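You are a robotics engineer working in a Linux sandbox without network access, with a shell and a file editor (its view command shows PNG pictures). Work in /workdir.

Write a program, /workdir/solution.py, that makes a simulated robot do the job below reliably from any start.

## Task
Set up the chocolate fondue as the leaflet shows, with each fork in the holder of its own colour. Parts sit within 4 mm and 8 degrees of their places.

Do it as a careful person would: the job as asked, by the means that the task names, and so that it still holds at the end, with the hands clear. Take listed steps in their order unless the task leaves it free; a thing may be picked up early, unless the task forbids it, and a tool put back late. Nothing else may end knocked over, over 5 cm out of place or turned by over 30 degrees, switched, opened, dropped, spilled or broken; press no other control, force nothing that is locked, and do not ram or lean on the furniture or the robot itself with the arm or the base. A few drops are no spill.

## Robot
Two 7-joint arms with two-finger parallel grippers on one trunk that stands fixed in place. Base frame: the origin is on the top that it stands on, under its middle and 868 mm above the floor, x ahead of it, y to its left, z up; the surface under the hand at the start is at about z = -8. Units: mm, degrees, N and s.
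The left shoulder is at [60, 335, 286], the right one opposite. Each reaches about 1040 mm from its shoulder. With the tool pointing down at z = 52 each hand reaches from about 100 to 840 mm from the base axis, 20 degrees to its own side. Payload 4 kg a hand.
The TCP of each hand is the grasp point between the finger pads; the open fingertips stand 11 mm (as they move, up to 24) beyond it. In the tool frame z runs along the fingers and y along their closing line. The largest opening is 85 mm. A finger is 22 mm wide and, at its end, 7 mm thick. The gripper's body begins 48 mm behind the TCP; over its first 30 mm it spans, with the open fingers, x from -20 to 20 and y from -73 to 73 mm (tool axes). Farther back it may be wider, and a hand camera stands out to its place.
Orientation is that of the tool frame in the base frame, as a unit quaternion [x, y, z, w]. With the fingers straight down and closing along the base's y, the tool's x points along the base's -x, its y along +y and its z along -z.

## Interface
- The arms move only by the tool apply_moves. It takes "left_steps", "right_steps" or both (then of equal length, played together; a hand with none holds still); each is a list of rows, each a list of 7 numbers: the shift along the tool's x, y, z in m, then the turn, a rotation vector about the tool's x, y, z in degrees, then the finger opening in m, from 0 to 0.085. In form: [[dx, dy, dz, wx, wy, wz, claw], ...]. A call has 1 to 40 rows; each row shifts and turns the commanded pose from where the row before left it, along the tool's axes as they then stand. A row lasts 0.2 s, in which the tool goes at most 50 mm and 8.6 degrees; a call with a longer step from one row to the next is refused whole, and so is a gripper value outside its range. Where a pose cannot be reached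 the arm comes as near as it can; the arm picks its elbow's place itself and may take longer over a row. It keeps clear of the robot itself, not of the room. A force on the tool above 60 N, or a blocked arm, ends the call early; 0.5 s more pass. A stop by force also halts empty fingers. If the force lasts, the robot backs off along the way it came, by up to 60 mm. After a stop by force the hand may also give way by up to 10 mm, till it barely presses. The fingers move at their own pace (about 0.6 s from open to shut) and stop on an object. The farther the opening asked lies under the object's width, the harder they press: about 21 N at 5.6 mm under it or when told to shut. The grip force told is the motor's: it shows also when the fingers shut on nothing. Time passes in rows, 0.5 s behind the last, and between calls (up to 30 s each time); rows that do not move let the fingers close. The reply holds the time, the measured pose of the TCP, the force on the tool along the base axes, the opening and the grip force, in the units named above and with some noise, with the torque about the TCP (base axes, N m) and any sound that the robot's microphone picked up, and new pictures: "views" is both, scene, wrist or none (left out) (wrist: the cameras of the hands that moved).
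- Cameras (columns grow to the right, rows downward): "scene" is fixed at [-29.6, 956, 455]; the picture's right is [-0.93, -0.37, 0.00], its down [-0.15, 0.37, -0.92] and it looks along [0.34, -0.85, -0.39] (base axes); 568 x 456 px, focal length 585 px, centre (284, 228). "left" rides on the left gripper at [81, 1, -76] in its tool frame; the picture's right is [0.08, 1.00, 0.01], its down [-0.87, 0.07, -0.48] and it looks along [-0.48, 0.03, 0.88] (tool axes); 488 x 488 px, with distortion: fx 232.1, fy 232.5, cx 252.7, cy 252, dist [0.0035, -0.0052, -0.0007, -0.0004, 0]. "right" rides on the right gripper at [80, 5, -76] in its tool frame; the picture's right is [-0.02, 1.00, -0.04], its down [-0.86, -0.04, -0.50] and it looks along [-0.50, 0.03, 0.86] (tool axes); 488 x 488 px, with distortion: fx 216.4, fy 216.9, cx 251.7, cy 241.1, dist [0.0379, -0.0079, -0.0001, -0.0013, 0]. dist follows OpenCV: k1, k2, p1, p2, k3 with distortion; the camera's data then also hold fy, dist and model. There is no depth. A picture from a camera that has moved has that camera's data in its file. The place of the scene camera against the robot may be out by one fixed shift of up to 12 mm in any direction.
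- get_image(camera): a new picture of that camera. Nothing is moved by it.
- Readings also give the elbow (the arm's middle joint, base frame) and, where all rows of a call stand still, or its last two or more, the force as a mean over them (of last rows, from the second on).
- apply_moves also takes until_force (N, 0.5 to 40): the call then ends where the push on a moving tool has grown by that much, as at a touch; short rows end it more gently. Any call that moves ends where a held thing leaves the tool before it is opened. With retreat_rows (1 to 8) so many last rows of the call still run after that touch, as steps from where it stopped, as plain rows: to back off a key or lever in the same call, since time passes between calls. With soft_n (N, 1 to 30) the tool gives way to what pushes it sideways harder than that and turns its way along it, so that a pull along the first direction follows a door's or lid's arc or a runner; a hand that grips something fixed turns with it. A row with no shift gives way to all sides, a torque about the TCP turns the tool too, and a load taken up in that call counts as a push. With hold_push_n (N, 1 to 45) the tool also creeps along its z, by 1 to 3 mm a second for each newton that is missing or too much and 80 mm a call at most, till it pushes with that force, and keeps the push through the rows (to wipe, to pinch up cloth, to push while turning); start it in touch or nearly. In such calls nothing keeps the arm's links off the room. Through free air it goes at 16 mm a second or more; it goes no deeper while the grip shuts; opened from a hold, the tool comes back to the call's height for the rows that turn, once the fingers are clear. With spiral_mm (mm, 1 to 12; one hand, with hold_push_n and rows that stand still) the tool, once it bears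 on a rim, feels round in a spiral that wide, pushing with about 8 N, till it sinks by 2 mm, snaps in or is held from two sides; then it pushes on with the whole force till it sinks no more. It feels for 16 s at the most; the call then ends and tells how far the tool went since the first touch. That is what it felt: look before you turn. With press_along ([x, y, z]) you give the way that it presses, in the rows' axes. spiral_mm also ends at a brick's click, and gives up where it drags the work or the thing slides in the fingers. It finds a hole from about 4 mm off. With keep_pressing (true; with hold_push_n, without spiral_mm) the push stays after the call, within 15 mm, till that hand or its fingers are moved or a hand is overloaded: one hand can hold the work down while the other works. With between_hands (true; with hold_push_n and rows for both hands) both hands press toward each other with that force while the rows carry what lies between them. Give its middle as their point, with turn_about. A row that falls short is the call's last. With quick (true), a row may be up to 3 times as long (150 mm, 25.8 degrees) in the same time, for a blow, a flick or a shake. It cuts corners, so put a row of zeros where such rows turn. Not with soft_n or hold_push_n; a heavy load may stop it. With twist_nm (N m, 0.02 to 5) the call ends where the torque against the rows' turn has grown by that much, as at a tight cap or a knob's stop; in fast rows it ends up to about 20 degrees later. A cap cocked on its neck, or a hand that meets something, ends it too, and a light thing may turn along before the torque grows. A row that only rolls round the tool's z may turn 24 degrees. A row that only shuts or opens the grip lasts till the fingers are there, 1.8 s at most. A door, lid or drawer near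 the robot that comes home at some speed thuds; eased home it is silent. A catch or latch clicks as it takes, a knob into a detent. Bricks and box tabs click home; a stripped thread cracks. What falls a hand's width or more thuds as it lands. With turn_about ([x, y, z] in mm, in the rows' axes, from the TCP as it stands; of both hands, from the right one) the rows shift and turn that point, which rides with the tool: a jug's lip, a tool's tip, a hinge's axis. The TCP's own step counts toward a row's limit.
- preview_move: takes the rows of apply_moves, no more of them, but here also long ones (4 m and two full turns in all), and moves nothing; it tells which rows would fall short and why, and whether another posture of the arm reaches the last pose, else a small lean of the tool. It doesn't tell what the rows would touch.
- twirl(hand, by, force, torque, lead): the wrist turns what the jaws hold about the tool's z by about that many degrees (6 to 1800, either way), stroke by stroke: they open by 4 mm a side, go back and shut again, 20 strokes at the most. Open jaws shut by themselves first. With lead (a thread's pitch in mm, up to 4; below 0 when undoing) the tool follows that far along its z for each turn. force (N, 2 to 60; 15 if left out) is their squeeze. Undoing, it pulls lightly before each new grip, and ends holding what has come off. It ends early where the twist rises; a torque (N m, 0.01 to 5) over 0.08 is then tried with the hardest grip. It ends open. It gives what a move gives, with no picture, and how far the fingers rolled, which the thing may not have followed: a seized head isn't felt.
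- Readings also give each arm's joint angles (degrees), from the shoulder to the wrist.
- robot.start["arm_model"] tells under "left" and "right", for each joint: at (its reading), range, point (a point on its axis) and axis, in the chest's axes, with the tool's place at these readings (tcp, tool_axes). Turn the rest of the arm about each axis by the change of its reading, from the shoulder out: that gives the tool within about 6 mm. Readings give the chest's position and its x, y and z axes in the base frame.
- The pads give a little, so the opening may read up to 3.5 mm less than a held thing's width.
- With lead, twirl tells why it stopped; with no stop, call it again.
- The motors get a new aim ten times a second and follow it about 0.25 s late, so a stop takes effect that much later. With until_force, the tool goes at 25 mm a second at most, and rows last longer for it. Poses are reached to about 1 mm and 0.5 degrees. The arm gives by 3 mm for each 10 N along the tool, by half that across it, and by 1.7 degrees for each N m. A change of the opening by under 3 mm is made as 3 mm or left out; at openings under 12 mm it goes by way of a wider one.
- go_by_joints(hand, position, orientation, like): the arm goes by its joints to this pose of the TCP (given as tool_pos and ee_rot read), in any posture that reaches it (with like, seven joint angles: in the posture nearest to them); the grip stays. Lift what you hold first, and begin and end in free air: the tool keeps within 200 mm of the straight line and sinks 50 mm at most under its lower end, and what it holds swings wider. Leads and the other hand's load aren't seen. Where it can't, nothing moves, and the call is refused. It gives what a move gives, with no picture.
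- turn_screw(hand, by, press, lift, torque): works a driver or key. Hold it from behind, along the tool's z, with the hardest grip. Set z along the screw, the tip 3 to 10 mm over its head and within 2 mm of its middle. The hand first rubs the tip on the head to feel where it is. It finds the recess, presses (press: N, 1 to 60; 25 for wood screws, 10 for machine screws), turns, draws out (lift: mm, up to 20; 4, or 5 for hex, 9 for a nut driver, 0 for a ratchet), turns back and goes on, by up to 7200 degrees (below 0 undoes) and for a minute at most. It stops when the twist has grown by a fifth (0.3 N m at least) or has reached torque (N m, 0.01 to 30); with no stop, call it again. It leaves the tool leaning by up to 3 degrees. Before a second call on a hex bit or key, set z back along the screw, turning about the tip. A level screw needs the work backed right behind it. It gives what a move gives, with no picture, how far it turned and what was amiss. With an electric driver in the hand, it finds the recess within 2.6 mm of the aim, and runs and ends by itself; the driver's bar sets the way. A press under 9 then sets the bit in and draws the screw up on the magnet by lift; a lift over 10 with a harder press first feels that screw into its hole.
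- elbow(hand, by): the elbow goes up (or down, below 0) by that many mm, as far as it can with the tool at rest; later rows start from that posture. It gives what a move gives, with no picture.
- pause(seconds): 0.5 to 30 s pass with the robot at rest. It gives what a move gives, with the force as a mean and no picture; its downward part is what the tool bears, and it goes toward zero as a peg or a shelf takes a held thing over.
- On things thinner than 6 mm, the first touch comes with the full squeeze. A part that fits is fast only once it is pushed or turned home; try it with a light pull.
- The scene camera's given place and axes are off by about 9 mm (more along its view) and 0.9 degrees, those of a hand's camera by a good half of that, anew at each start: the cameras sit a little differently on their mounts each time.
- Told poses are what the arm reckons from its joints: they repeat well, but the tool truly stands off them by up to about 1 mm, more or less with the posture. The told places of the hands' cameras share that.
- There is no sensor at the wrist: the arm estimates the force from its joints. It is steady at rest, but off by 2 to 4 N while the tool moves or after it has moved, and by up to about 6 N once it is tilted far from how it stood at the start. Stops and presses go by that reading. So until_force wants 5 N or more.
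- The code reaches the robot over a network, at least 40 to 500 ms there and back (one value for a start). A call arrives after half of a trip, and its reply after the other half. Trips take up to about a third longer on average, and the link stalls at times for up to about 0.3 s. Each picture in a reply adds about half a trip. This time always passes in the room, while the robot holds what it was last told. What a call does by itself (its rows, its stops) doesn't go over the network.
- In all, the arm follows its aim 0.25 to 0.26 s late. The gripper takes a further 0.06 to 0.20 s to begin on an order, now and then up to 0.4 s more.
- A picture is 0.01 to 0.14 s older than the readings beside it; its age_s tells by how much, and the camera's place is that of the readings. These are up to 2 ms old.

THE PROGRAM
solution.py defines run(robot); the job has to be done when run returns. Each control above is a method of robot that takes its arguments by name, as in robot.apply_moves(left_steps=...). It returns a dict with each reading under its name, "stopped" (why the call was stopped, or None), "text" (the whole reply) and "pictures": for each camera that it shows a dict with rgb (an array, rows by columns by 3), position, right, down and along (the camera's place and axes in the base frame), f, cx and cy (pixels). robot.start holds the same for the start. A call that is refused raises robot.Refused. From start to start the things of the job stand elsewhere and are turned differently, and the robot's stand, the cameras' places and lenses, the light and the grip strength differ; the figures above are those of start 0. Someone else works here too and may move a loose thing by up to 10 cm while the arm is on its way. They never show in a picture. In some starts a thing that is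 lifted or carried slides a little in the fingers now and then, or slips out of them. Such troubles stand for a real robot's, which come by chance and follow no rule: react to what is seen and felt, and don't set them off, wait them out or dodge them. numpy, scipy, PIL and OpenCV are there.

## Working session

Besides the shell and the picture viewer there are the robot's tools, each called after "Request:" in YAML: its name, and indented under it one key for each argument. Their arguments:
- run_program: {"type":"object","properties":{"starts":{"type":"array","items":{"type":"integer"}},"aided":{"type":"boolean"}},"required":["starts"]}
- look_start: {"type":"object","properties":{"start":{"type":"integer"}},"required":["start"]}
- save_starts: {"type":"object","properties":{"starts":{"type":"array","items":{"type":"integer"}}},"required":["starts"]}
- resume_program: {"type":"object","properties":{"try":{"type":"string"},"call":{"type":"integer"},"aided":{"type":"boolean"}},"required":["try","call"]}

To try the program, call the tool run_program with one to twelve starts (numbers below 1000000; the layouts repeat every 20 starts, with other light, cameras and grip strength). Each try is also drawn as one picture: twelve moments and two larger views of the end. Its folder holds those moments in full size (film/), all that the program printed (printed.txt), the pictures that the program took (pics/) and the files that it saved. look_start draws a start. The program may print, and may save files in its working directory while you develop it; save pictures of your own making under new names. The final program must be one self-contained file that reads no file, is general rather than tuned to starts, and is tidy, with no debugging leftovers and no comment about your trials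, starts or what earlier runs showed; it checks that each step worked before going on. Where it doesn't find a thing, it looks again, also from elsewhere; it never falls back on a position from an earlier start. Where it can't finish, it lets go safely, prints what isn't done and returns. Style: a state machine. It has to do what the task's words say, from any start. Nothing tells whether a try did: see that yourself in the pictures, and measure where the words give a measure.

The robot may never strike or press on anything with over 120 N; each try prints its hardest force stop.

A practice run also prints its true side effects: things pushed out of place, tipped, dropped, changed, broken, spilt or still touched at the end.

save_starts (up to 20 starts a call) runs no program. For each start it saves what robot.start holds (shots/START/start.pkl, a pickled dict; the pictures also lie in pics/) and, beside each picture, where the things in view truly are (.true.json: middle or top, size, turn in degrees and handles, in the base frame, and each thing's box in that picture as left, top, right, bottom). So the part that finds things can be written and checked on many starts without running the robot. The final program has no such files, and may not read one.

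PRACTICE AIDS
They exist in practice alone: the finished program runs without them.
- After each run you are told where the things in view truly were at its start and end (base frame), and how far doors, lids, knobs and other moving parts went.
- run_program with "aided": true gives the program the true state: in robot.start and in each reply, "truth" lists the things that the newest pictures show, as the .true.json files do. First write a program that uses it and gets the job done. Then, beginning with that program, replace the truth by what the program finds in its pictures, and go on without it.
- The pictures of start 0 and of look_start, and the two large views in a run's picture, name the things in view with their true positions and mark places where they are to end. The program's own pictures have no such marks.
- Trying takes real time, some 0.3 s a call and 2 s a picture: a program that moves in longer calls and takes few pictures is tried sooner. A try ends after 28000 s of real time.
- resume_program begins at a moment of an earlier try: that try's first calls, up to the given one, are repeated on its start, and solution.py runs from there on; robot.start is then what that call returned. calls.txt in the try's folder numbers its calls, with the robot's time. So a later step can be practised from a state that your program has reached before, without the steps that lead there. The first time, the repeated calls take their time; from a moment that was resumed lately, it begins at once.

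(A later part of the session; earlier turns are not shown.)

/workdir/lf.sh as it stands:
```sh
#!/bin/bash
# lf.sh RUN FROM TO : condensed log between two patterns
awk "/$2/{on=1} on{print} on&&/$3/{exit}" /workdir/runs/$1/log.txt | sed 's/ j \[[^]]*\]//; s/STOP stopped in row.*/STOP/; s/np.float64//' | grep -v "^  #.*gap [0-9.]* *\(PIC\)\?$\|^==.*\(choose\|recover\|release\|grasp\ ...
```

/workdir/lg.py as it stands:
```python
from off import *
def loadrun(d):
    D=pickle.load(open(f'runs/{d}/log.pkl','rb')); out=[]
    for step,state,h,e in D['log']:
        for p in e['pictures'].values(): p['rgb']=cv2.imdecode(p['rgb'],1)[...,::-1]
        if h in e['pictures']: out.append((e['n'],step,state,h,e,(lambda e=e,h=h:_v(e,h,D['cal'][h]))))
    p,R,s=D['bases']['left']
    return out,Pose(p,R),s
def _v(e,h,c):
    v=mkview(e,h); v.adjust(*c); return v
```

```bash
cd /workdir && ./lf.sh 024_start113 DROP XXXX | head -50; echo ------; ./lf.sh 024_start118 DROP XXXX | head -70
```

```text
DROP burner cup 8 18
PRINT burner cup: test drop
== burner cup search t=210.4
   confirm flame ring v6 sup 0.78 n 211 d [-0.5 0.3 0.2] -> [210.4 266.9 8.0] lean 0.2 yaw -8.1 mid [210.4 266.9 16.6]
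   confirm leg v6 sup 0.80 n 181 d [-1.0 0.7 0.1] -> [422.6 238.3 7.8] lean 0.2 yaw -0.0 mid [422.7 238.1 55.8]
   confirm leg v6 sup 0.87 n 197 d [-0.6 0.2 -0.1] -> [362.6 227.4 9.0] lean 0.1 yaw 0.0 mid [362.6 227.4 57.0]
   confirm leg v6 sup 0.92 n 203 d [-0.7 0.8 0.0] -> [304.7 227.1 8.2] lean 0.2 yaw 0.0 mid [304.7 227.0 56.2]
   confirm green fork v6 sup 0.89 n 400 d [0.7 -0.0 -0.2] -> [255.7 -116.6 7.5] lean 0.1 yaw 0.0 mid [255.7 -116.8 82.3]
   standing burner cup 0.63 [256.5 240.7 7.3] lean 0.3 yaw -0.0
FORCED SHOVE
== burner cup shove t=231.7
   INSPECT burner cup mid [256.5 240.7 19.5] lean 0
     TRUE burner cup [257.0, 240.0, 20.0] z [8.0, 33.0] tilt 180 yaw 7.0
     TRUE burner cup [257.0, 240.0, 20.0] z [8.0, 33.0] tilt 180 yaw 7.0
     TRUE burner cup [257.0, 240.0, 20.0] z [8.0, 33.0] tilt 180 yaw 7.0
     TRUE burner cup [257.0, 240.0, 20.0] z [8.0, 33.0] tilt 180 yaw 7.0
   fallen burner cup 0.88 lead 0.292 @[257.2 240.3 19.4] lean 179.3 [0.01 -0.01 -1.00]
   INSPECTED ('[257.2 240.3 19.4]', 179.3, '', '[0.01 -0.01 -1.00]')
PRINT burner cup: neither hand could get hold of it
== burner cup search t=265.5
   confirm fuel tub v6 sup 0.81 n 362 d [0.1 -0.3 -0.1] -> [225.7 505.8 1.7] lean 21.1 yaw 2.5 mid [226.5 511.7 17.0]
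   confirm flame ring v6 sup 0.91 n 391 d [0.1 -0.1 -0.1] -> [210.9 266.5 7.6] lean 0.1 yaw -8.1 mid [210.9 266.5 16.3]
   confirm leg v6 sup 0.82 n 347 d [-0.1 0.3 0.1] -> [423.4 237.8 7.8] lean 0.2 yaw 0.0 mid [423.3 237.9 55.9]
   confirm leg v6 sup 0.84 n 393 d [0.1 0.1 0.2] -> [363.2 227.4 9.3] lean 0.1 yaw 0.0 mid [363.1 227.5 57.3]
   confirm leg v6 sup 0.73 n 435 d [-0.1 0.4 0.4] -> [305.3 226.7 8.6] lean 0.0 yaw -0.0 mid [305.4 226.7 56.6]
   confirm pot ring v6 sup 0.94 n 1136 d [0.1 0.0 0.1] -> [346.8 380.3 18.7] lean 0.2 yaw -42.2 mid [346.8 380.3 22.4]
   confirm burner cup v6 sup 0.87 n 268 d [0.2 0.1 -0.2] -> [257.2 240.5 31.5] lean 179.4 yaw -55.4 mid [257.3 240.4 19.3]
== burner cup shove t=303.0
  #128 r ap 10 until p [269.9 255.3 42.9] a [-41.2 -0.2 0.4] F [1.0 -0.1 -3.5] gap 0.0 STOP
  #129 r ap 3 until p [269.4 255.0 43.3] a [-41.2 -0.1 0.2] F [1.0 -0.6 -2.1] gap 0.0 STOP
   INSPECT burner cup mid [243.4 224.6 19.4] lean 179
     TRUE burner cup [243.0, 228.0, 20.0] z [8.0, 33.0] tilt 180 yaw 8.0
     TRUE burner cup [243.0, 228.0, 20.0] z [8.0, 33.0] tilt 180 yaw 8.0
     TRUE burner cup [243.0, 228.0, 20.0] z [8.0, 33.0] tilt 180 yaw 8.0
     TRUE burner cup [243.0, 228.0, 20.0] z [8.0, 33.0] tilt 180 yaw 8.0
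   fallen burner cup 0.82 lead 0.247 @[243.2 228.7 19.2] lean 179.8 [-0.00 0.00 -1.00]
   INSPECTED ('[243.2 228.7 19.2]', 179.8, '', '[-0.00 0.00 -1.00]')
PRINT burner cup: neither hand could get hold of it
== burner cup search t=372.0
   confirm flame ring v6 sup 0.84 n 180 d [-1.8 0.8 0.3] -> [209.0 267.4 8.0] lean 0.1 yaw -8.1 mid [209.0 267.4 16.7]
   confirm leg v6 sup 0.86 n 188 d [-0.6 0.5 0.3] -> [423.0 238.1 8.0] lean 0.2 yaw -0.0 mid [422.8 238.0 56.1]
   confirm leg v6 sup 0.87 n 202 d [-0.6 -0.1 -0.1] -> [362.6 227.2 9.0] lean 0.1 yaw 0.0 mid [362.6 227.3 57.0]
   confirm leg v6 sup 0.90 n 212 d [-0.5 0.7 0.0] -> [304.9 227.0 8.2] lean 0.2 yaw 0.0 mid [304.9 226.9 56.2]
   confirm green fork v6 sup 0.87 n 401 d [0.7 -0.1 -0.1] -> [255.7 -116.7 7.6] lean 0.1 yaw 0.1 mid [255.6 -116.8 82.4]
   confirm burner cup v6 sup 0.84 n 209 d [-0.3 0.1 0.0] -> [242.9 228.8 31.4] lean 179.6 yaw -80.6 mid [242.9 228.9 19.3]
== burner cup shove t=395.2
   INSPECT burner cup mid [264.5 240.9 19.2] lean 180
     TRUE burner cup [260.0, 238.0, 20.0] z [8.0, 33.0] tilt 180 yaw 14.0
     TRUE burner cup [260.0, 238.0, 20.0] z [8.0, 33.0] tilt 180 yaw 14.0
     TRUE burner cup [260.0, 238.0, 20.0] z [8.0, 33.0] tilt 180 yaw 14.0
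------
DROP burner cup 14 24
PRINT burner cup: test drop
== burner cup search t=214.6
   confirm leg v6 sup 0.86 n 172 d [0.1 0.9 -0.1] -> [391.7 160.5 7.9] lean 0.4 yaw 0.0 mid [391.6 160.1 56.0]
   confirm leg v6 sup 0.84 n 215 d [-0.2 0.2 -0.1] -> [325.2 155.4 7.6] lean 0.1 yaw 0.0 mid [325.2 155.5 55.7]
   confirm leg v6 sup 0.33 n 199 False
   confirm green fork v6 sup 0.78 n 325 d [0.3 0.3 0.1] -> [224.5 -224.5 7.2] lean 0.2 yaw -0.1 mid [224.6 -224.7 82.0]
   standing leg 0.85 [278.2 135.4 9.3] lean 7.1 yaw -0.0
   fallen burner cup 0.62 lead 0.112 @[449.4 -74.7 25.0] lean 80.2 [0.99 0.02 0.17]
   INSPECT burner cup mid [449.4 -74.7 25.0] lean 80
     TRUE burner cup [273.0, 104.0, 36.0] z [7.0, 65.0] tilt 132 yaw 80.0
     TRUE burner cup [273.0, 104.0, 36.0] z [7.0, 65.0] tilt 132 yaw 80.0
     TRUE burner cup [273.0, 104.0, 36.0] z [7.0, 65.0] tilt 132 yaw 80.0
     TRUE burner cup [273.0, 104.0, 36.0] z [7.0, 65.0] tilt 132 yaw 80.0
   fallen burner cup 0.55 lead 0.029 @[460.8 -176.6 21.2] lean 105.1 [0.97 0.02 -0.26]
   INSPECTED ('[460.8 -176.6 21.2]', 105.1, 'VAGUE', '[0.97 0.02 -0.26]')
FORCED SHOVE
== burner cup shove t=270.5
   INSPECT burner cup mid [460.8 -176.6 21.2] lean 105
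     TRUE burner cup [273.0, 104.0, 36.0] z [7.0, 65.0] tilt 132 yaw 80.0
     TRUE burner cup [273.0, 104.0, 36.0] z [7.0, 65.0] tilt 132 yaw 80.0
     TRUE burner cup [273.0, 104.0, 36.0] z [7.0, 65.0] tilt 132 yaw 80.0
     TRUE burner cup [273.0, 104.0, 36.0] z [7.0, 65.0] tilt 132 yaw 80.0
   fallen burner cup 0.65 lead 0.066 @[458.4 -54.3 18.3] lean 106.3 [0.96 0.02 -0.28]
   INSPECTED ('[458.4 -54.3 18.3]', 106.3, 'VAGUE', '[0.96 0.02 -0.28]')
PRINT burner cup: neither hand could get hold of it
== burner cup search t=307.9
   confirm pot v6 sup 0.72 n 1079 d [0.1 0.1 -0.2] -> [232.6 -477.5 2.6] lean 11.5 yaw -174.2 mid [232.6 -484.0 34.4]
   confirm red fork v6 sup 0.88 n 409 d [0.0 0.1 0.1] -> [224.7 -282.6 7.1] lean 0.3 yaw 0.0 mid [225.0 -282.5 81.9]
   confirm yellow fork v6 sup 0.89 n 482 d [-0.1 0.3 -0.0] -> [225.7 -398.1 7.4] lean 0.4 yaw 0.0 mid [226.1 -397.7 82.2]
   confirm green fork v6 sup 0.92 n 333 d [-0.2 0.0 0.1] -> [224.0 -224.7 7.2] lean 0.3 yaw -0.1 mid [224.5 -224.7 82.0]
   confirm blue fork v6 sup 0.84 n 464 d [0.2 0.1 0.0] -> [225.5 -339.8 7.4] lean 0.2 yaw -0.2 mid [225.7 -339.9 82.2]
== burner cup shove t=329.6
   INSPECT burner cup mid [458.4 -54.3 18.3] lean 106
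     TRUE burner cup [273.0, 104.0, 36.0] z [7.0, 65.0] tilt 132 yaw 80.0
     TRUE burner cup [273.0, 104.0, 36.0] z [7.0, 65.0] tilt 132 yaw 80.0
     TRUE burner cup [273.0, 104.0, 36.0] z [7.0, 65.0] tilt 132 yaw 80.0
     TRUE burner cup [273.0, 104.0, 36.0] z [7.0, 65.0] tilt 132 yaw 80.0
   fallen burner cup 0.59 lead 0.064 @[464.1 -175.7 28.9] lean 99.7 [0.99 0.02 -0.17]
   INSPECTED ('[464.1 -175.7 28.9]', 99.7, 'VAGUE', '[0.99 0.02 -0.17]')
PRINT burner cup: neither hand could get hold of it
== burner cup search t=369.2
   confirm leg v6 sup 0.87 n 174 d [-0.1 0.9 -0.0] -> [391.5 160.5 8.0] lean 0.3 yaw 0.0 mid [391.5 160.3 56.0]
   confirm leg v6 sup 0.84 n 214 d [-0.2 0.4 -0.0] -> [325.1 155.7 7.7] lean 0.1 yaw 0.0 mid [325.1 155.8 55.7]
   confirm green fork v6 sup 0.78 n 324 d [0.6 0.7 0.0] -> [224.8 -224.1 7.2] lean 0.3 yaw -0.1 mid [224.7 -224.4 82.0]
   confirm leg v6 sup 0.88 n 231 d [0.0 0.0 0.1] -> [278.2 135.4 9.3] lean 7.3 yaw 0.0 mid [279.2 141.4 57.0]
   confirm burner cup v6 sup 0.26 n 316 False
   fallen burner cup 0.62 lead 0.164 @[449.4 -74.7 25.1] lean 80.0 [0.98 0.02 0.17]
   INSPECT burner cup mid [449.4 -74.7 25.1] lean 80
     TRUE burner cup [273.0, 104.0, 36.0] z [7.0, 65.0] tilt 132 yaw 80.0
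     TRUE burner cup [273.0, 104.0, 36.0] z [7.0, 65.0] tilt 132 yaw 80.0
     TRUE burner cup [273.0, 104.0, 36.0] z [7.0, 65.0] tilt 132 yaw 80.0
     TRUE burner cup [273.0, 104.0, 36.0] z [7.0, 65.0] tilt 132 yaw 80.0
   fallen burner cup 0.54 lead 0.081 @[459.5 -75.3 22.4] lean 106.1 [0.96 0.02 -0.28]
   INSPECTED ('[459.5 -75.3 22.4]', 106.1, 'VAGUE', '[0.96 0.02 -0.28]')
== burner cup shove t=433.3
   INSPECT burner cup mid [459.5 -75.3 22.4] lean 106
     TRUE burner cup [273.0, 104.0, 36.0] z [7.0, 65.0] tilt 132 yaw 80.0
     TRUE burner cup [273.0, 104.0, 36.0] z [7.0, 65.0] tilt 132 yaw 80.0
     TRUE burner cup [273.0, 104.0, 36.0] z [7.0, 65.0] tilt 132 yaw 80.0
     TRUE burner cup [273.0, 104.0, 36.0] z [7.0, 65.0] tilt 132 yaw 80.0
   fallen burner cup 0.63 lead 0.090 @[459.9 -114.4 20.0] lean 106.8 [0.96 0.01 -0.29]
   INSPECTED ('[459.9 -114.4 20.0]', 106.8, 'VAGUE', '[0.96 0.01 -0.29]')
PRINT burner cup: neither hand could get hold of it
== burner cup search t=472.6
   confirm leg v6 sup 0.86 n 174 d [-0.0 0.7 0.0] -> [391.6 160.3 8.0] lean 0.3 yaw -0.0 mid [391.5 160.1 56.1]
   confirm leg v6 sup 0.83 n 217 d [-0.0 0.1 -0.1] -> [325.3 155.4 7.6] lean 0.2 yaw 0.0 mid [325.2 155.5 55.7]
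   confirm green fork v6 sup 0.79 n 324 d [0.6 0.6 0.1] -> [224.8 -224.2 7.2] lean 0.2 yaw -0.1 mid [224.7 -224.4 82.0]
   confirm leg v6 sup 0.86 n 234 d [0.1 -0.0 0.1] -> [278.3 135.4 9.3] lean 7.3 yaw 0.0 mid [279.3 141.4 57.0]
   confirm burner cup v6 sup 0.23 n 336 False
```

```bash
cd /workdir && cat > lg.sh <<'E'
#!/bin/bash
# lg.sh RUN FROM : very condensed log
./lf.sh $1 "$2" "${3:-XXXX}" | grep -v "confirm .* v6 sup .* d \[" | uniq | cut -c1-150
E
chmod +x lg.sh; ./lg.sh 024_start114 DROP | head -75
```

```text
DROP burner cup 13 24
PRINT burner cup: test drop
== burner cup search t=207.2
   fallen burner cup 0.65 lead 0.208 @[434.5 -111.1 28.2] lean 82.4 [0.99 -0.08 0.13]
   INSPECT burner cup mid [434.5 -111.1 28.2] lean 82
     TRUE burner cup [287.0, 77.0, 36.0] z [3.0, 68.0] tilt 46 yaw 151.0
   fallen burner cup 0.60 lead 0.002 @[425.2 -45.9 26.5] lean 75.3 [-0.96 0.08 0.25]
   INSPECTED ('[425.2 -45.9 26.5]', 75.3, 'VAGUE', '[-0.96 0.08 0.25]')
== burner cup shove t=259.9
   INSPECT burner cup mid [425.2 -45.9 26.5] lean 75
     TRUE burner cup [287.0, 77.0, 36.0] z [3.0, 68.0] tilt 46 yaw 151.0
   fallen burner cup 0.62 lead 0.060 @[431.0 35.8 27.7] lean 77.1 [-0.97 0.08 0.22]
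   INSPECTED ('[431.0 35.8 27.7]', 77.1, 'VAGUE', '[-0.97 0.08 0.22]')
PRINT burner cup: neither hand could get hold of it
== burner cup search t=295.7
   confirm burner cup v6 sup 0.28 n 515 False
   fallen burner cup 0.62 lead 0.064 @[432.4 -113.6 40.2] lean 82.6 [0.99 -0.08 0.13]
   INSPECT burner cup mid [432.4 -113.6 40.2] lean 83
     TRUE burner cup [287.0, 77.0, 36.0] z [3.0, 68.0] tilt 46 yaw 151.0
   fallen burner cup 0.56 lead 0.092 @[443.2 -115.9 23.5] lean 105.5 [0.96 -0.08 -0.27]
   INSPECTED ('[443.2 -115.9 23.5]', 105.5, 'VAGUE', '[0.96 -0.08 -0.27]')
== burner cup shove t=348.3
   INSPECT burner cup mid [443.2 -115.9 23.5] lean 106
     TRUE burner cup [287.0, 77.0, 36.0] z [3.0, 68.0] tilt 46 yaw 151.0
   fallen burner cup 0.61 lead 0.007 @[462.2 3.3 40.5] lean 108.0 [0.94 -0.14 -0.31]
   INSPECTED ('[462.2 3.3 40.5]', 108.0, 'VAGUE', '[0.94 -0.14 -0.31]')
PRINT burner cup: neither hand could get hold of it
== burner cup search t=386.5
   confirm burner cup v6 sup 0.33 n 301 False
   fallen burner cup 0.65 lead 0.175 @[434.6 -111.2 27.3] lean 82.4 [0.99 -0.08 0.13]
   INSPECT burner cup mid [434.6 -111.2 27.3] lean 82
     TRUE burner cup [287.0, 77.0, 36.0] z [3.0, 68.0] tilt 46 yaw 151.0
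   fallen burner cup 0.63 lead 0.014 @[449.4 9.7 9.8] lean 103.8 [0.97 -0.07 -0.24]
   INSPECTED ('[449.4 9.7 9.8]', 103.8, 'VAGUE', '[0.97 -0.07 -0.24]')
== burner cup shove t=438.1
   INSPECT burner cup mid [449.4 9.7 9.8] lean 104
     TRUE burner cup [287.0, 77.0, 36.0] z [3.0, 68.0] tilt 46 yaw 151.0
   fallen burner cup 0.60 lead 0.088 @[452.2 11.7 20.0] lean 105.4 [0.96 -0.08 -0.27]
   INSPECTED ('[452.2 11.7 20.0]', 105.4, 'VAGUE', '[0.96 -0.08 -0.27]')
PRINT burner cup: neither hand could get hold of it
== burner cup search t=475.7
   confirm burner cup v6 sup 0.27 n 307 False
   fallen burner cup 0.72 lead 0.007 @[286.4 77.0 36.1] lean 134.0 [-0.06 -0.72 -0.70]
   INSPECT burner cup mid [286.4 77.0 36.1] lean 134
     TRUE burner cup [287.0, 77.0, 36.0] z [3.0, 68.0] tilt 46 yaw 151.0
   fallen burner cup 0.73 lead 0.049 @[286.7 76.4 36.4] lean 45.2 [0.06 0.71 0.71]
   INSPECTED ('[286.7 76.4 36.4]', 45.2, '', '[0.06 0.71 0.71]')
  plan burner cup right [-94 -5 -0] held [-180 -50 0] open 72 cost 52.2 place [264.3 -54.7 26.1] lean 0.0 yaw -49.5
== burner cup approach t=522.5
     TRUE burner cup [287.0, 77.0, 36.0] z [3.0, 68.0] tilt 46 yaw 151.0
   confirm leg v1 sup 0.70 n 80 d [1.4 -0.7 -0.0] -> [388.4 75.2 10.0] lean 0.1 yaw 0.0 mid [388.4 75.1 56.5]
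   confirm leg v1 sup 1.00 n 42 d [0.5 -0.4 -0.1] -> [315.0 115.4 9.6] lean 0.6 yaw -0.0 mid [314.7 115.7 56.2]
   confirm leg v1 sup 0.70 n 30 None
   confirm pot ring v1 sup 0.98 n 136 d [-0.1 0.3 -0.1] -> [346.5 218.7 19.8] lean 0.3 yaw 25.6 mid [346.5 218.7 23.4]
     TRUE burner cup [287.0, 77.0, 36.0] z [3.0, 68.0] tilt 46 yaw 151.0
   confirm burner cup v1 sup 0.73 n 99 d [0.1 -0.0 0.0] -> [286.1 68.0 28.1] lean 45.1 yaw 85.8 mid [286.8 76.4 36.4]
     TRUE burner cup [287.0, 77.0, 36.0] z [3.0, 68.0] tilt 46 yaw 150.0
   hold sup 0.69 n 55  d [0.3 -0.1 -0.0] rot [0.0 0.5 0.0] -> [286.7 68.3 28.1] lean 44.7 yaw 85.8
     TRUE burner cup [288.0, 76.0, 85.0] z [53.0, 118.0] tilt 46 yaw 150.0
   hold sup 0.76 n 55  d [0.3 -0.1 0.2] rot [0.0 0.7 -0.0] -> [286.7 67.8 77.6] lean 44.5 yaw 85.9
== burner cup carry t=549.0
     TRUE burner cup [265.0, -55.0, 74.0] z [61.0, 87.0] tilt 1 yaw 7.0
   hold sup 0.84 n 55  d [1.7 0.0 -0.3] rot [-0.0 1.2 -0.0] -> [264.8 -55.0 63.8] lean 0.6 yaw -49.3
== burner cup seat t=558.0
  #208 r ap 25 until p [256.9 -45.9 54.0] a [-229.5 -48.5 -0.0] F [2.6 -1.9 0.5] gap 48.0 STOP
  #209 r ap 10 until p [256.9 -45.5 54.0] a [-229.6 -48.4 -0.1] F [3.0 -1.4 0.6] gap 48.0 STOP
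     TRUE burner cup [265.0, -55.0, 43.0] z [30.0, 56.0] tilt 2 yaw 6.0
   hold sup 0.85 n 55  d [0.6 0.0 0.4] rot [-0.0 1.2 -0.0] -> [264.7 -54.5 31.8] lean 0.4 yaw -49.5
  #213 r ap 14 until p [256.9 -45.5 53.8] a [-229.4 -48.9 0.1] F [2.5 -2.8 1.2] gap 48.0 STOP
  #214 r ap 9 until p [256.8 -45.3 53.8] a [-229.5 -48.8 0.0] F [2.7 -2.3 0.6] gap 48.0 STOP
     TRUE burner cup [265.0, -55.0, 43.0] z [30.0, 56.0] tilt 2 yaw 6.0
   hold sup 0.82 n 55  d [0.9 0.0 0.2] rot [-0.0 1.1 -0.0] -> [264.7 -54.5 32.1] lean 0.1 yaw -49.5
  #218 r ap 14 until p [255.8 -43.6 53.8] a [-229.5 -48.8 0.0] F [1.8 -1.0 2.2] gap 48.0 STOP
  #219 r ap 9 until p [255.7 -43.6 53.8] a [-229.5 -48.8 0.0] F [1.8 -1.1 2.2] gap 48.0 STOP
     TRUE burner cup [264.0, -53.0, 43.0] z [30.0, 56.0] tilt 2 yaw 6.0
```

```bash
cd /workdir && ./lg.sh 024_start116 "DROP fuel" | head -60; cat src/42_tumbled.py
```

```text
DROP fuel tub 13 32
PRINT fuel tub: test drop
== fuel tub search t=331.5
   confirm leg v6 sup 0.31 n 237 False
   fallen fuel tub 0.73 lead 0.018 @[293.4 235.3 30.0] lean 161.3 [0.15 -0.29 -0.95]
   INSPECT fuel tub mid [293.4 235.3 30.0] lean 161
     TRUE fuel paste tub [293.0, 236.0, 30.0] z [4.0, 56.0] tilt 157 yaw 171.0
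   fallen fuel tub 0.84 lead 0.156 @[293.3 235.4 28.7] lean 156.9 [0.16 -0.36 -0.92]
   INSPECTED ('[293.3 235.4 28.7]', 156.9, '', '[0.16 -0.36 -0.92]')
   fallen leg 0.83 lead 0.108 @[283.0 178.4 48.1] lean 38.3 [-0.11 -0.61 0.79]
   INSPECT leg mid [283.0 178.4 48.1] lean 38
     TRUE fuel paste tub [293.0, 236.0, 30.0] z [4.0, 56.0] tilt 157 yaw 171.0
   fallen leg 0.72 lead 0.068 @[282.6 177.4 49.3] lean 38.3 [-0.11 -0.61 0.78]
   INSPECTED ('[282.6 177.4 49.3]', 38.3, '', '[-0.11 -0.61 0.78]')
  plan REST fuel tub right [-246 7 0] held [0 -30 180] open 64 cost 39.4 place [424.5 -179.2 26.3] lean 90.0 yaw -90.2
== fuel tub approach t=416.5
     TRUE fuel paste tub [293.0, 236.0, 30.0] z [4.0, 56.0] tilt 157 yaw 171.0
   confirm flame ring v1 sup 1.00 n 7 None
   confirm leg v1 sup 0.84 n 83 d [0.0 0.6 -0.0] -> [417.2 229.4 7.5] lean 0.6 yaw 0.0 mid [417.5 229.8 56.1]
   confirm leg v1 sup 0.97 n 72 d [0.2 0.8 -0.1] -> [353.1 198.5 7.4] lean 0.2 yaw -0.0 mid [353.2 198.3 56.0]
   confirm pot ring v1 sup 0.85 n 168 d [0.1 0.7 -0.1] -> [376.5 325.4 18.1] lean 0.1 yaw -41.1 mid [376.5 325.4 21.9]
     TRUE fuel paste tub [293.0, 236.0, 30.0] z [4.0, 56.0] tilt 157 yaw 171.0
   confirm fuel tub v1 sup 0.66 n 62 False
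PRINT The fuel tub may have moved.
   INSPECT fuel tub mid [293.3 235.4 28.7] lean 157
     TRUE fuel paste tub [293.0, 236.0, 30.0] z [4.0, 56.0] tilt 157 yaw 171.0
   fallen fuel tub 0.80 lead 0.152 @[293.2 235.4 28.8] lean 157.1 [0.17 -0.35 -0.92]
   INSPECTED ('[293.2 235.4 28.8]', 157.1, '', '[0.17 -0.35 -0.92]')
  plan REST fuel tub right [-244 7 0] held [0 -30 180] open 64 cost 39.5 place [424.5 -179.2 26.3] lean 90.0 yaw -90.2
== fuel tub approach t=468.8
     TRUE fuel paste tub [293.0, 236.0, 30.0] z [4.0, 56.0] tilt 157 yaw 171.0
   confirm flame ring v1 sup 1.00 n 15 None
   confirm leg v1 sup 0.82 n 83 d [0.2 0.7 -0.1] -> [417.4 229.5 7.5] lean 0.5 yaw 0.0 mid [417.7 229.7 56.1]
   confirm leg v1 sup 1.00 n 70 d [0.5 0.8 -0.1] -> [353.4 198.5 7.4] lean 0.2 yaw -0.0 mid [353.4 198.3 56.0]
   confirm pot ring v1 sup 0.83 n 172 d [0.3 0.5 -0.2] -> [376.6 325.2 18.1] lean 0.1 yaw -40.9 mid [376.6 325.2 21.8]
     TRUE fuel paste tub [293.0, 236.0, 30.0] z [4.0, 56.0] tilt 157 yaw 171.0
   confirm fuel tub v1 sup 0.69 n 62 False
     TRUE fuel paste tub [293.0, 236.0, 30.0] z [4.0, 56.0] tilt 157 yaw 171.0
   hold sup 0.86 n 29  d [-1.0 0.0 -0.1] rot [-0.1 0.3 0.0] -> [290.1 242.2 44.3] lean 156.8 yaw -66.3
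     TRUE fuel paste tub [293.0, 235.0, 80.0] z [54.0, 107.0] tilt 157 yaw 171.0
   hold sup 1.00 n 30  d [-1.1 0.0 -0.2] rot [-0.0 0.4 0.0] -> [289.5 241.9 94.8] lean 156.7 yaw -66.2
== fuel tub rest t=508.6
  #194 r ap 29 until p [423.8 -180.5 36.8] a [-269.8 -59.5 0.5] F [-1.3 -1.8 3.0] gap 40.3 STOP
  #195 r ap 4 until p [423.8 -180.4 36.8] a [-269.8 -59.5 0.5] F [-0.6 -1.4 4.1] gap 40.3 STOP
   INSPECT fuel tub mid [424.5 -195.8 26.3] lean 90
     TRUE fuel paste tub [423.0, -195.0, 27.0] z [-1.0, 56.0] tilt 90 yaw 179.0
   fallen fuel tub 0.81 lead 0.026 @[423.1 -195.0 26.7] lean 89.4 [-0.01 -1.00 0.01]
   INSPECTED ('[423.1 -195.0 26.7]', 89.4, 'VAGUE', '[-0.01 -1.00 0.01]')
  plan REST fuel tub right [-270 -11 0] held [0 -80 180] open 64 cost 16.1 place [392.0 -179.0 26.3] lean 90.0 yaw -90.2
== fuel tub approach t=548.9
     TRUE fuel paste tub [423.0, -195.0, 27.0] z [-1.0, 56.0] tilt 90 yaw 179.0
   confirm pot v1 sup 0.91 n 138 d [-0.0 -0.5 -0.3] -> [425.9 -319.9 5.4] lean 0.5 yaw 13.1 mid [426.2 -319.8 38.2]
   confirm red fork v1 sup 0.83 n 78 d [-0.1 0.0 0.0] -> [254.6 -210.8 5.9] lean 0.0 yaw 0.0 mid [254.6 -210.8 81.5]
   confirm green fork v1 sup 0.95 n 101 d [-0.0 0.4 0.0] -> [254.7 -152.0 6.3] lean 0.2 yaw -0.0 mid [255.0 -152.2 81.8]
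   confirm blue fork v1 sup 0.77 n 57 d [-1.3 0.1 0.0] -> [253.2 -269.0 6.1] lean 1.5 yaw -0.0 mid [255.2 -268.9 81.6]
     TRUE fuel paste tub [423.0, -195.0, 27.0] z [-1.0, 56.0] tilt 90 yaw 179.0
   confirm fuel tub v1 sup 0.73 n 93 d [-0.1 0.3 -0.4] -> [423.2 -178.1 26.1] lean 89.8 yaw -90.6 mid [423.0 -194.7 26.2]
     TRUE fuel paste tub [423.0, -195.0, 27.0] z [-1.0, 56.0] tilt 90 yaw 179.0
   hold sup 0.82 n 45  d [-1.1 -0.0 1.5] rot [0.0 0.0 -0.0] -> [423.6 -177.6 24.8] lean 89.4 yaw -90.4
     TRUE fuel paste tub [424.0, -195.0, 77.0] z [48.0, 105.0] tilt 90 yaw 179.0
# ---------------------------------------------------------------- parts that have fallen

def smoothness(view):
    """One where the picture is plain or shows a straight edge, zero on the granite's speckles."""
    return np.float32(ramp(cv2.cornerMinEigenVal(np.log(blur(view.grey, 0.7) + 12), 4), 0.003, 0.0006))


class Likeness:
    """Rates many guesses at once of where a part's middle is and which way its axis points."""
    POINTS = 40

    def __init__(self, kind, views, known, terrain):
        self.kind, self.views, self.known, self.terrain = kind, views, known, terrain
        cloud = np.concatenate([thing.surface(2) for thing in known])
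        self.clear = [v.clear_of(cloud) for v in views]
        middle = kind.height / 2 * UP
        tubes = [t for t in kind.tubes if not (t.x or t.y)]
        outlines = [outline(tubes, middle + polar(300, a)[[1, 2, 0]]) for a in range(5, 180, 10)]
        picks = [np.linspace(0, len(points) - 1, self.POINTS).astype(int) for points, _ in outlines]
        self.outlines = np.array([[p[k] - middle, p[k] + d[k] - middle] for (p, d), k in zip(outlines, picks)])
        self.probes = [(name, polar((inner + outer) / 2, around(6 if outer > 6 else 1), z) - middle, weight)
                       for name, z, inner, outer, weight in kind.probes if name != "rim"]
        self.edges = [blur(edge_field(contrast_image(v)), 1) * clear[..., None] for v, clear in zip(views, self.clear)]
        self.paints = {name: [blur(paint(v, name) * (smoothness(v) if name in ("iron", "grey") else 1), 1) * clear
                              for v, clear in zip(views, self.clear)] for name, _, _ in [kind.coat, *self.probes]}

    def coat_at(self, points):
        return sum(v.sample(image, points) for v, image in zip(self.views, self.paints[self.kind.coat[0]]))

    def out_of_rest(self, middles, axes):
        """How far the part's axis would reach into the ground, or one half of it would hang in the air."""
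        points = np.array([middles + share * self.kind.height * axes for share in (-0.5, -0.25, 0, 0.25, 0.5)])
        sunk = self.terrain.ground[Terrain.cells(points)] - points[..., 2]
        aloft = points[..., 2] - self.terrain.maps[-1][Terrain.cells(points)] - self.kind.radius
        return sunk.max(0).clip(0) + np.maximum(aloft[:3].min(0), aloft[2:].min(0)).clip(0)

    def __call__(self, middles, axes):
        total, seen = 0, 0
        for k, view in enumerate(self.views):
            toward = unit(view.pose.p - middles)
            side = unit(np.cross(axes, toward))
            facing = np.stack([np.cross(side, axes), side, axes], 1)
            aspect = np.degrees(np.arccos(0.999 * (toward * axes).sum(1))).astype(int) // 10
            pixels = view.project(middles[:, None, None] + self.outlines[aspect] @ facing[:, None])
            x, y = np.moveaxis(unit(pixels[:, 1] - pixels[:, 0]), -1, 0)
            edges = lookup(self.edges[k], pixels[:, 0])
            total += 2 * (edges[..., 0] * (y * y - x * x) - edges[..., 1] * 2 * x * y).mean(1)
            for name, points, weight in self.probes:
                total += weight * view.sample(self.paints[name][k], middles[:, None] + points @ facing).mean(1)
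            seen += lookup(view.clear + self.clear[k], pixels[:, 0]).mean(1) / 2
        return total / np.maximum(seen, 3) - 0.03 * self.out_of_rest(middles, axes)


def fallen_poses(likeness, space, count=8):
    """Likely poses, in any posture, of a part that shows its paint at some of the points of `space`."""
    dice, kind = np.random.default_rng(0), likeness.kind
    _, z, radius = kind.coat
    evidence = np.float64(likeness.coat_at(space)) ** 4 + 1e-9
    tries = 40000
    axes = unit(dice.normal(size=(tries, 3)))
    middles = (space[dice.choice(len(space), tries, p=evidence / evidence.sum())]
               - (dice.uniform(*z, (tries, 1)) - kind.height / 2) * axes
               + radius * unit(np.cross(axes, dice.normal(size=(tries, 3)))))
    scores = np.concatenate([likeness(middles[k:k + 4000], axes[k:k + 4000]) for k in range(0, tries, 4000)])
    reach = max(kind.height / 2, kind.tubes[0].radius)
    for keep, step in zip(np.geomspace(4000, 300, 40).astype(int), np.geomspace(5, 0.5, 40)):
        best = np.argsort(-scores)[:keep]
        middles, axes, scores = middles[best], axes[best], scores[best]
        turned = unit(axes + dice.normal(0, step / reach, (keep, 3)))
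        shifted = (middles + dice.normal(0, 0.4 * step, (keep, 3)) + dice.normal(0, step, (keep, 1)) * axes
                   + dice.uniform(-0.5, 0.5, (keep, 1)) * kind.height * (turned - axes))
        new = likeness(shifted, turned)
        better = new > scores
        middles[better], axes[better], scores[better] = shifted[better], turned[better], new[better]
    found = []
    while len(found) < count and scores.max() > 0:
        k = scores.argmax()
        found.append(Pose(middles[k] - kind.height / 2 * axes[k], pointing(axes[k])))
        scores[norm(middles - middles[k]) + reach * norm(axes - axes[k]) < 12] = 0
    return found


def fit_fallen(likeness, space):
    """The likeliest fit of a part in any posture."""
    kind, views, known = likeness.kind, likeness.views, likeness.known
    guesses, rated = fallen_poses(likeness, space), [(0.0, Fit(Pose(np.zeros(3))))]
    for pose in guesses + [guess @ Pose(kind.height * UP, turn([0, 180, 0])) for guess in guesses]:
        if kind.grip.lying or pose.lean < 90:
            pose = fit(kind, pose, views, (4, 4, 4, 6, 6, 0), (4, 2.5), known).pose
            pose = turned_to_key(kind, pose, views) if kind.period > 90 else Pose(pose.p, pointing(pose.axis))
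            found = fit(kind, pose, views, (4, 4, 4, 6, 6, 2), others=known)
            middle, axis = found.pose([kind.height / 2 * UP]), found.pose.axis[None]
            if found.count > 60 and likeness.out_of_rest(middle, axis)[0] < 5:
                rated.append((found.support + likeness(middle, axis)[0] / 3, found))
    top, best = max(rated, key=first)
    reversed_ratings = [rating for rating, found in rated if found.pose.axis @ best.pose.axis < -0.5]
    return replace(best, lead=top - max(reversed_ratings, default=0))
```

```bash
cd /workdir && ./lg.sh 024_start116 "DROP fuel" | grep -v "confirm\|  #" | uniq | sed -n 38,80p; echo; ./lg.sh 024_start117 "DROP fuel" | grep -v "confirm\|  #" | uniq | head -20; echo;  ./lg.sh 024_start108 "DROP" | grep -v "confirm\|  #" | uniq | head -50; ls runs/024_start114/ runs/024_start114/film | head -30; cat sh.py
```

```text
   hold sup 0.76 n 45  d [-1.4 -0.1 1.4] rot [0.0 0.1 -0.0] -> [423.9 -177.6 74.6] lean 89.3 yaw -90.4
== fuel tub rest t=583.9
   INSPECT fuel tub mid [392.0 -195.6 26.3] lean 90
     TRUE fuel paste tub [392.0, -197.0, 27.0] z [-1.0, 56.0] tilt 90 yaw 180.0
   fallen fuel tub 0.82 lead 0.007 @[392.0 -197.0 27.1] lean 89.6 [0.00 -1.00 0.01]
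   INSPECTED ('[392.0 -197.0 27.1]', 89.6, 'VAGUE', '[0.00 -1.00 0.01]')
  plan REST fuel tub right [-270 -10 0] held [0 -80 180] open 64 cost 14.8 place [424.5 -179.2 26.3] lean 90.0 yaw -90.2
== fuel tub approach t=618.9
     TRUE fuel paste tub [392.0, -197.0, 27.0] z [-1.0, 56.0] tilt 90 yaw 180.0
     TRUE fuel paste tub [392.0, -197.0, 27.0] z [-1.0, 55.0] tilt 90 yaw 180.0
   hold sup 0.79 n 47  d [-1.0 0.1 1.9] rot [-0.0 0.1 -0.0] -> [391.8 -179.7 24.9] lean 89.5 yaw -89.9
     TRUE fuel paste tub [392.0, -197.0, 77.0] z [49.0, 105.0] tilt 90 yaw 180.0
   hold sup 0.74 n 46  d [-1.0 -0.0 1.9] rot [0.0 0.3 -0.0] -> [391.7 -179.6 74.9] lean 89.3 yaw -89.9
== fuel tub rest t=658.0
   INSPECT fuel tub mid [424.5 -195.8 26.3] lean 90
     TRUE fuel paste tub [425.0, -197.0, 27.0] z [-1.0, 55.0] tilt 90 yaw 179.0
   fallen fuel tub 0.80 lead 0.047 @[424.8 -196.6 26.7] lean 89.4 [-0.00 -1.00 0.01]
   INSPECTED ('[424.8 -196.6 26.7]', 89.4, '', '[-0.00 -1.00 0.01]')
  plan REST fuel tub right [-270 -11 0] held [0 -80 180] open 64 cost 16.1 place [392.0 -179.0 26.3] lean 90.0 yaw -90.2
== fuel tub approach t=693.7
     TRUE fuel paste tub [425.0, -197.0, 27.0] z [-1.0, 55.0] tilt 90 yaw 179.0
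PRINT The fuel tub may have moved.
   INSPECT fuel tub mid [424.8 -196.6 26.7] lean 89
     TRUE fuel paste tub [425.0, -197.0, 27.0] z [-1.0, 55.0] tilt 90 yaw 179.0
   fallen fuel tub 0.80 lead 0.041 @[424.7 -196.4 26.3] lean 89.3 [-0.00 -1.00 0.01]
   INSPECTED ('[424.7 -196.4 26.3]', 89.3, '', '[-0.00 -1.00 0.01]')
  plan REST fuel tub right [-270 -11 0] held [0 -80 180] open 64 cost 16.1 place [392.0 -179.0 26.3] lean 90.0 yaw -90.2
== fuel tub approach t=747.0
     TRUE fuel paste tub [425.0, -197.0, 27.0] z [-1.0, 55.0] tilt 90 yaw 179.0
     TRUE fuel paste tub [425.0, -197.0, 27.0] z [-1.0, 55.0] tilt 90 yaw 180.0
   hold sup 0.80 n 45  d [-1.3 -0.0 1.3] rot [0.0 -0.1 0.0] -> [424.6 -178.8 24.6] lean 89.4 yaw -90.0
     TRUE fuel paste tub [424.0, -197.0, 76.0] z [48.0, 104.0] tilt 90 yaw 180.0
   hold sup 0.76 n 45  d [-0.8 0.0 1.5] rot [-0.0 -0.1 0.0] -> [424.2 -179.4 73.8] lean 89.4 yaw -90.0
== fuel tub rest t=787.5
   INSPECT fuel tub mid [392.0 -195.6 26.3] lean 90
     TRUE fuel paste tub [392.0, -197.0, 27.0] z [-1.0, 55.0] tilt 90 yaw 179.0
   fallen fuel tub 0.81 lead 0.003 @[392.3 -196.5 26.8] lean 89.3 [-0.01 -1.00 0.01]
   INSPECTED ('[392.3 -196.5 26.8]', 89.3, 'VAGUE', '[-0.01 -1.00 0.01]')
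  plan REST fuel tub right [-271 -11 0] held [0 -80 180] open 64 cost 14.8 place [424.5 -179.2 26.3] lean 90.0 yaw -90.2
== fuel tub approach t=823.6
     TRUE fuel paste tub [392.0, -197.0, 27.0] z [-1.0, 55.0] tilt 90 yaw 179.0
   hold sup 0.78 n 45  d [-1.2 0.0 1.8] rot [-0.0 -0.2 -0.0] -> [392.4 -179.0 24.6] lean 89.5 yaw -90.7
     TRUE fuel paste tub [392.0, -196.0, 77.0] z [48.0, 105.0] tilt 90 yaw 179.0

DROP fuel tub 5 17
PRINT fuel tub: test drop
== fuel tub search t=322.3
   fallen fuel tub 0.64 lead 0.126 @[507.5 -11.3 33.7] lean 61.5 [-0.85 0.22 0.48]
   INSPECT fuel tub mid [507.5 -11.3 33.7] lean 62
     TRUE fuel paste tub [276.0, 309.0, 27.0] z [0.0, 55.0] tilt 90 yaw 136.0
   fallen fuel tub 0.48 lead 0.132 @[508.1 109.3 11.2] lean 69.1 [-0.93 0.11 0.36]
   INSPECTED ('[508.1 109.3 11.2]', 69.1, '', '[-0.93 0.11 0.36]')
== fuel tub shove t=371.4
   INSPECT fuel tub mid [508.1 109.3 11.2] lean 69
     TRUE fuel paste tub [276.0, 309.0, 27.0] z [0.0, 55.0] tilt 90 yaw 136.0
   fallen fuel tub 0.52 lead 0.092 @[500.3 25.2 22.0] lean 81.3 [-0.97 0.18 0.15]
   INSPECTED ('[500.3 25.2 22.0]', 81.3, 'VAGUE', '[-0.97 0.18 0.15]')
PRINT fuel tub: neither hand could get hold of it
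== fuel tub search t=407.2
   fallen fuel tub 0.62 lead 0.124 @[508.6 -8.7 23.4] lean 50.0 [-0.76 -0.04 0.64]
   INSPECT fuel tub mid [508.6 -8.7 23.4] lean 50
     TRUE fuel paste tub [276.0, 309.0, 27.0] z [0.0, 55.0] tilt 90 yaw 136.0
   fallen fuel tub 0.50 lead 0.116 @[502.3 26.4 26.0] lean 68.4 [-0.92 0.12 0.37]
   INSPECTED ('[502.3 26.4 26.0]', 68.4, '', '[-0.92 0.12 0.37]')

DROP burner cup 7 22
PRINT burner cup: test drop
== burner cup search t=200.1
   standing burner cup 0.90 [187.4 144.3 2.0] lean 0.7 yaw -0.0
FORCED SHOVE
== burner cup shove t=220.2
   INSPECT burner cup mid [187.5 144.1 14.0] lean 1
     TRUE burner cup [188.0, 144.0, 15.0] z [3.0, 27.0] tilt 0 yaw -112.0
   standing burner cup 0.87 [187.5 144.1 2.5] lean 0.5 yaw 0.0
   INSPECTED ('[187.6 144.1 14.5]', 0.5, '', '[0.01 0.01 1.00]')
PRINT burner cup: neither hand could get hold of it
== burner cup search t=247.8
  plan burner cup right [-240 5 0] held [120 5 0] open 73 cost 10.6 place [295.0 -54.4 19.6] lean 0.0 yaw 96.9
== burner cup approach t=300.6
     TRUE burner cup [188.0, 144.0, 15.0] z [3.0, 27.0] tilt 0 yaw -112.0
   hold sup 0.85 n 68  d [-1.2 0.0 0.6] rot [-0.1 -1.2 0.0] -> [187.1 145.3 2.1] lean 1.8 yaw 0.1
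     TRUE burner cup [188.0, 144.0, 65.0] z [52.0, 77.0] tilt 0 yaw -112.0
   hold sup 0.87 n 69  d [-1.0 -0.0 -0.1] rot [-0.0 -1.0 0.0] -> [187.2 144.8 52.2] lean 1.6 yaw 0.1
== burner cup carry t=321.1
     TRUE burner cup [295.0, -55.0, 68.0] z [55.0, 81.0] tilt 2 yaw -15.0
   hold sup 0.84 n 69  d [-0.8 0.0 -0.0] rot [-0.1 -0.9 0.0] -> [294.8 -55.0 55.8] lean 0.1 yaw 96.9
== burner cup seat t=327.9
     TRUE burner cup [295.0, -54.0, 32.0] z [20.0, 44.0] tilt 0 yaw -15.0
   hold sup 0.86 n 69  d [-1.6 -0.1 0.4] rot [-0.0 -2.7 0.0] -> [293.8 -54.7 19.0] lean 1.9 yaw 96.9
  part rel target [-0.1 1.3 -0.6] lean 1.9 yaw -0.1
== burner cup verify t=341.7
     TRUE burner cup [295.0, -54.0, 32.0] z [20.0, 44.0] tilt 0 yaw -14.0
  plan fuel tub right [-113 -5 -0] held [-112 -5 0] open 63 cost 9.7 place [295.0 -54.4 22.5] lean 0.0 yaw 96.9
== fuel tub approach t=343.7
     TRUE fuel paste tub [180.0, 204.0, 19.0] z [3.0, 35.0] tilt 0 yaw -81.0
   hold sup 0.80 n 51  d [-0.6 -0.2 0.5] rot [0.1 -0.3 0.0] -> [179.7 203.1 2.2] lean 1.0 yaw 0.2
     TRUE fuel paste tub [180.0, 204.0, 68.0] z [52.0, 84.0] tilt 0 yaw -81.0
   hold sup 0.88 n 52  d [-0.5 -0.2 0.6] rot [0.1 -0.4 0.0] -> [179.9 203.0 51.8] lean 1.1 yaw 0.2
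     TEXT heard: thud
DROP fuel tub 13 23
PRINT fuel tub: test drop
== fuel tub search t=374.5
   fallen fuel tub 0.54 lead 0.062 @[509.2 -14.5 24.0] lean 90.0 [0.63 -0.78 0.00]
   INSPECT fuel tub mid [509.2 -14.5 24.0] lean 90
     TRUE fuel paste tub [250.0, 44.0, 73.0] z [57.0, 89.0] tilt 0 yaw -18.0
   fallen fuel tub 0.47 lead 0.086 @[509.2 80.6 10.5] lean 78.1 [-0.98 0.00 0.21]
   INSPECTED ('[509.2 80.6 10.5]', 78.1, 'VAGUE', '[-0.98 0.00 0.21]')
FORCED SHOVE
== fuel tub shove t=422.9
   INSPECT fuel tub mid [509.2 80.6 10.5] lean 78
     TRUE fuel paste tub [250.0, 44.0, 73.0] z [57.0, 89.0] tilt 0 yaw -18.0
   standing fuel tub 0.46 [217.2 50.6 21.6] lean 5.8 yaw -0.0
   fallen fuel tub 0.51 lead 0.092 @[516.5 -6.7 12.3] lean 121.1 [-0.06 -0.85 -0.52]
   INSPECTED ('[218.6 49.6 37.7]', 5.8, '', '[0.08 -0.06 0.99]')
PRINT fuel tub: neither hand could get hold of it
runs/024_start114/:
calls.txt
film
film.png
log.pkl
log.txt
pics
printed.txt
solution.py

runs/024_start114/film:
00_0s.png
01_54s.png
02_112s.png
03_196s.png
04_292s.png
05_476s.png
06_664s.png
07_964s.png
08_1133s.png
09_1399s.png
10_1637s.png
11_1924s.png
"""sh.py RUN n n n .. : pictures with the in-hand model drawn"""
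from lg import *
import sys
L,b,s=loadrun(sys.argv[1]); ims=[]
K={'burner cup':CUP,'fuel tub':TUB,'flame ring':FLAME,'leg':LEG,'pot ring':RING,'pot':POT,**{k.name:k for k in FORKS.values()}}
for n,step,state,h,e,mk in L:
    if str(n) in sys.argv[2:]:
        v=mk(); im=u8(v.colour).copy()
        if e['in_hand']:
            P,_=visible_outline(K[step.rstrip(' 123')].scaled(s),v.tool@Pose(*e['in_hand']),v,())
            for q in v.project(P): cv2.circle(im,tuple(int(round(x)) for x in q),0,(0,255,0),-1)
        cv2.putText(im,str(n),(4,18),0,.6,(255,255,0),2); ims.append(im)
mont(ims,'v/a.png',3,1)
```

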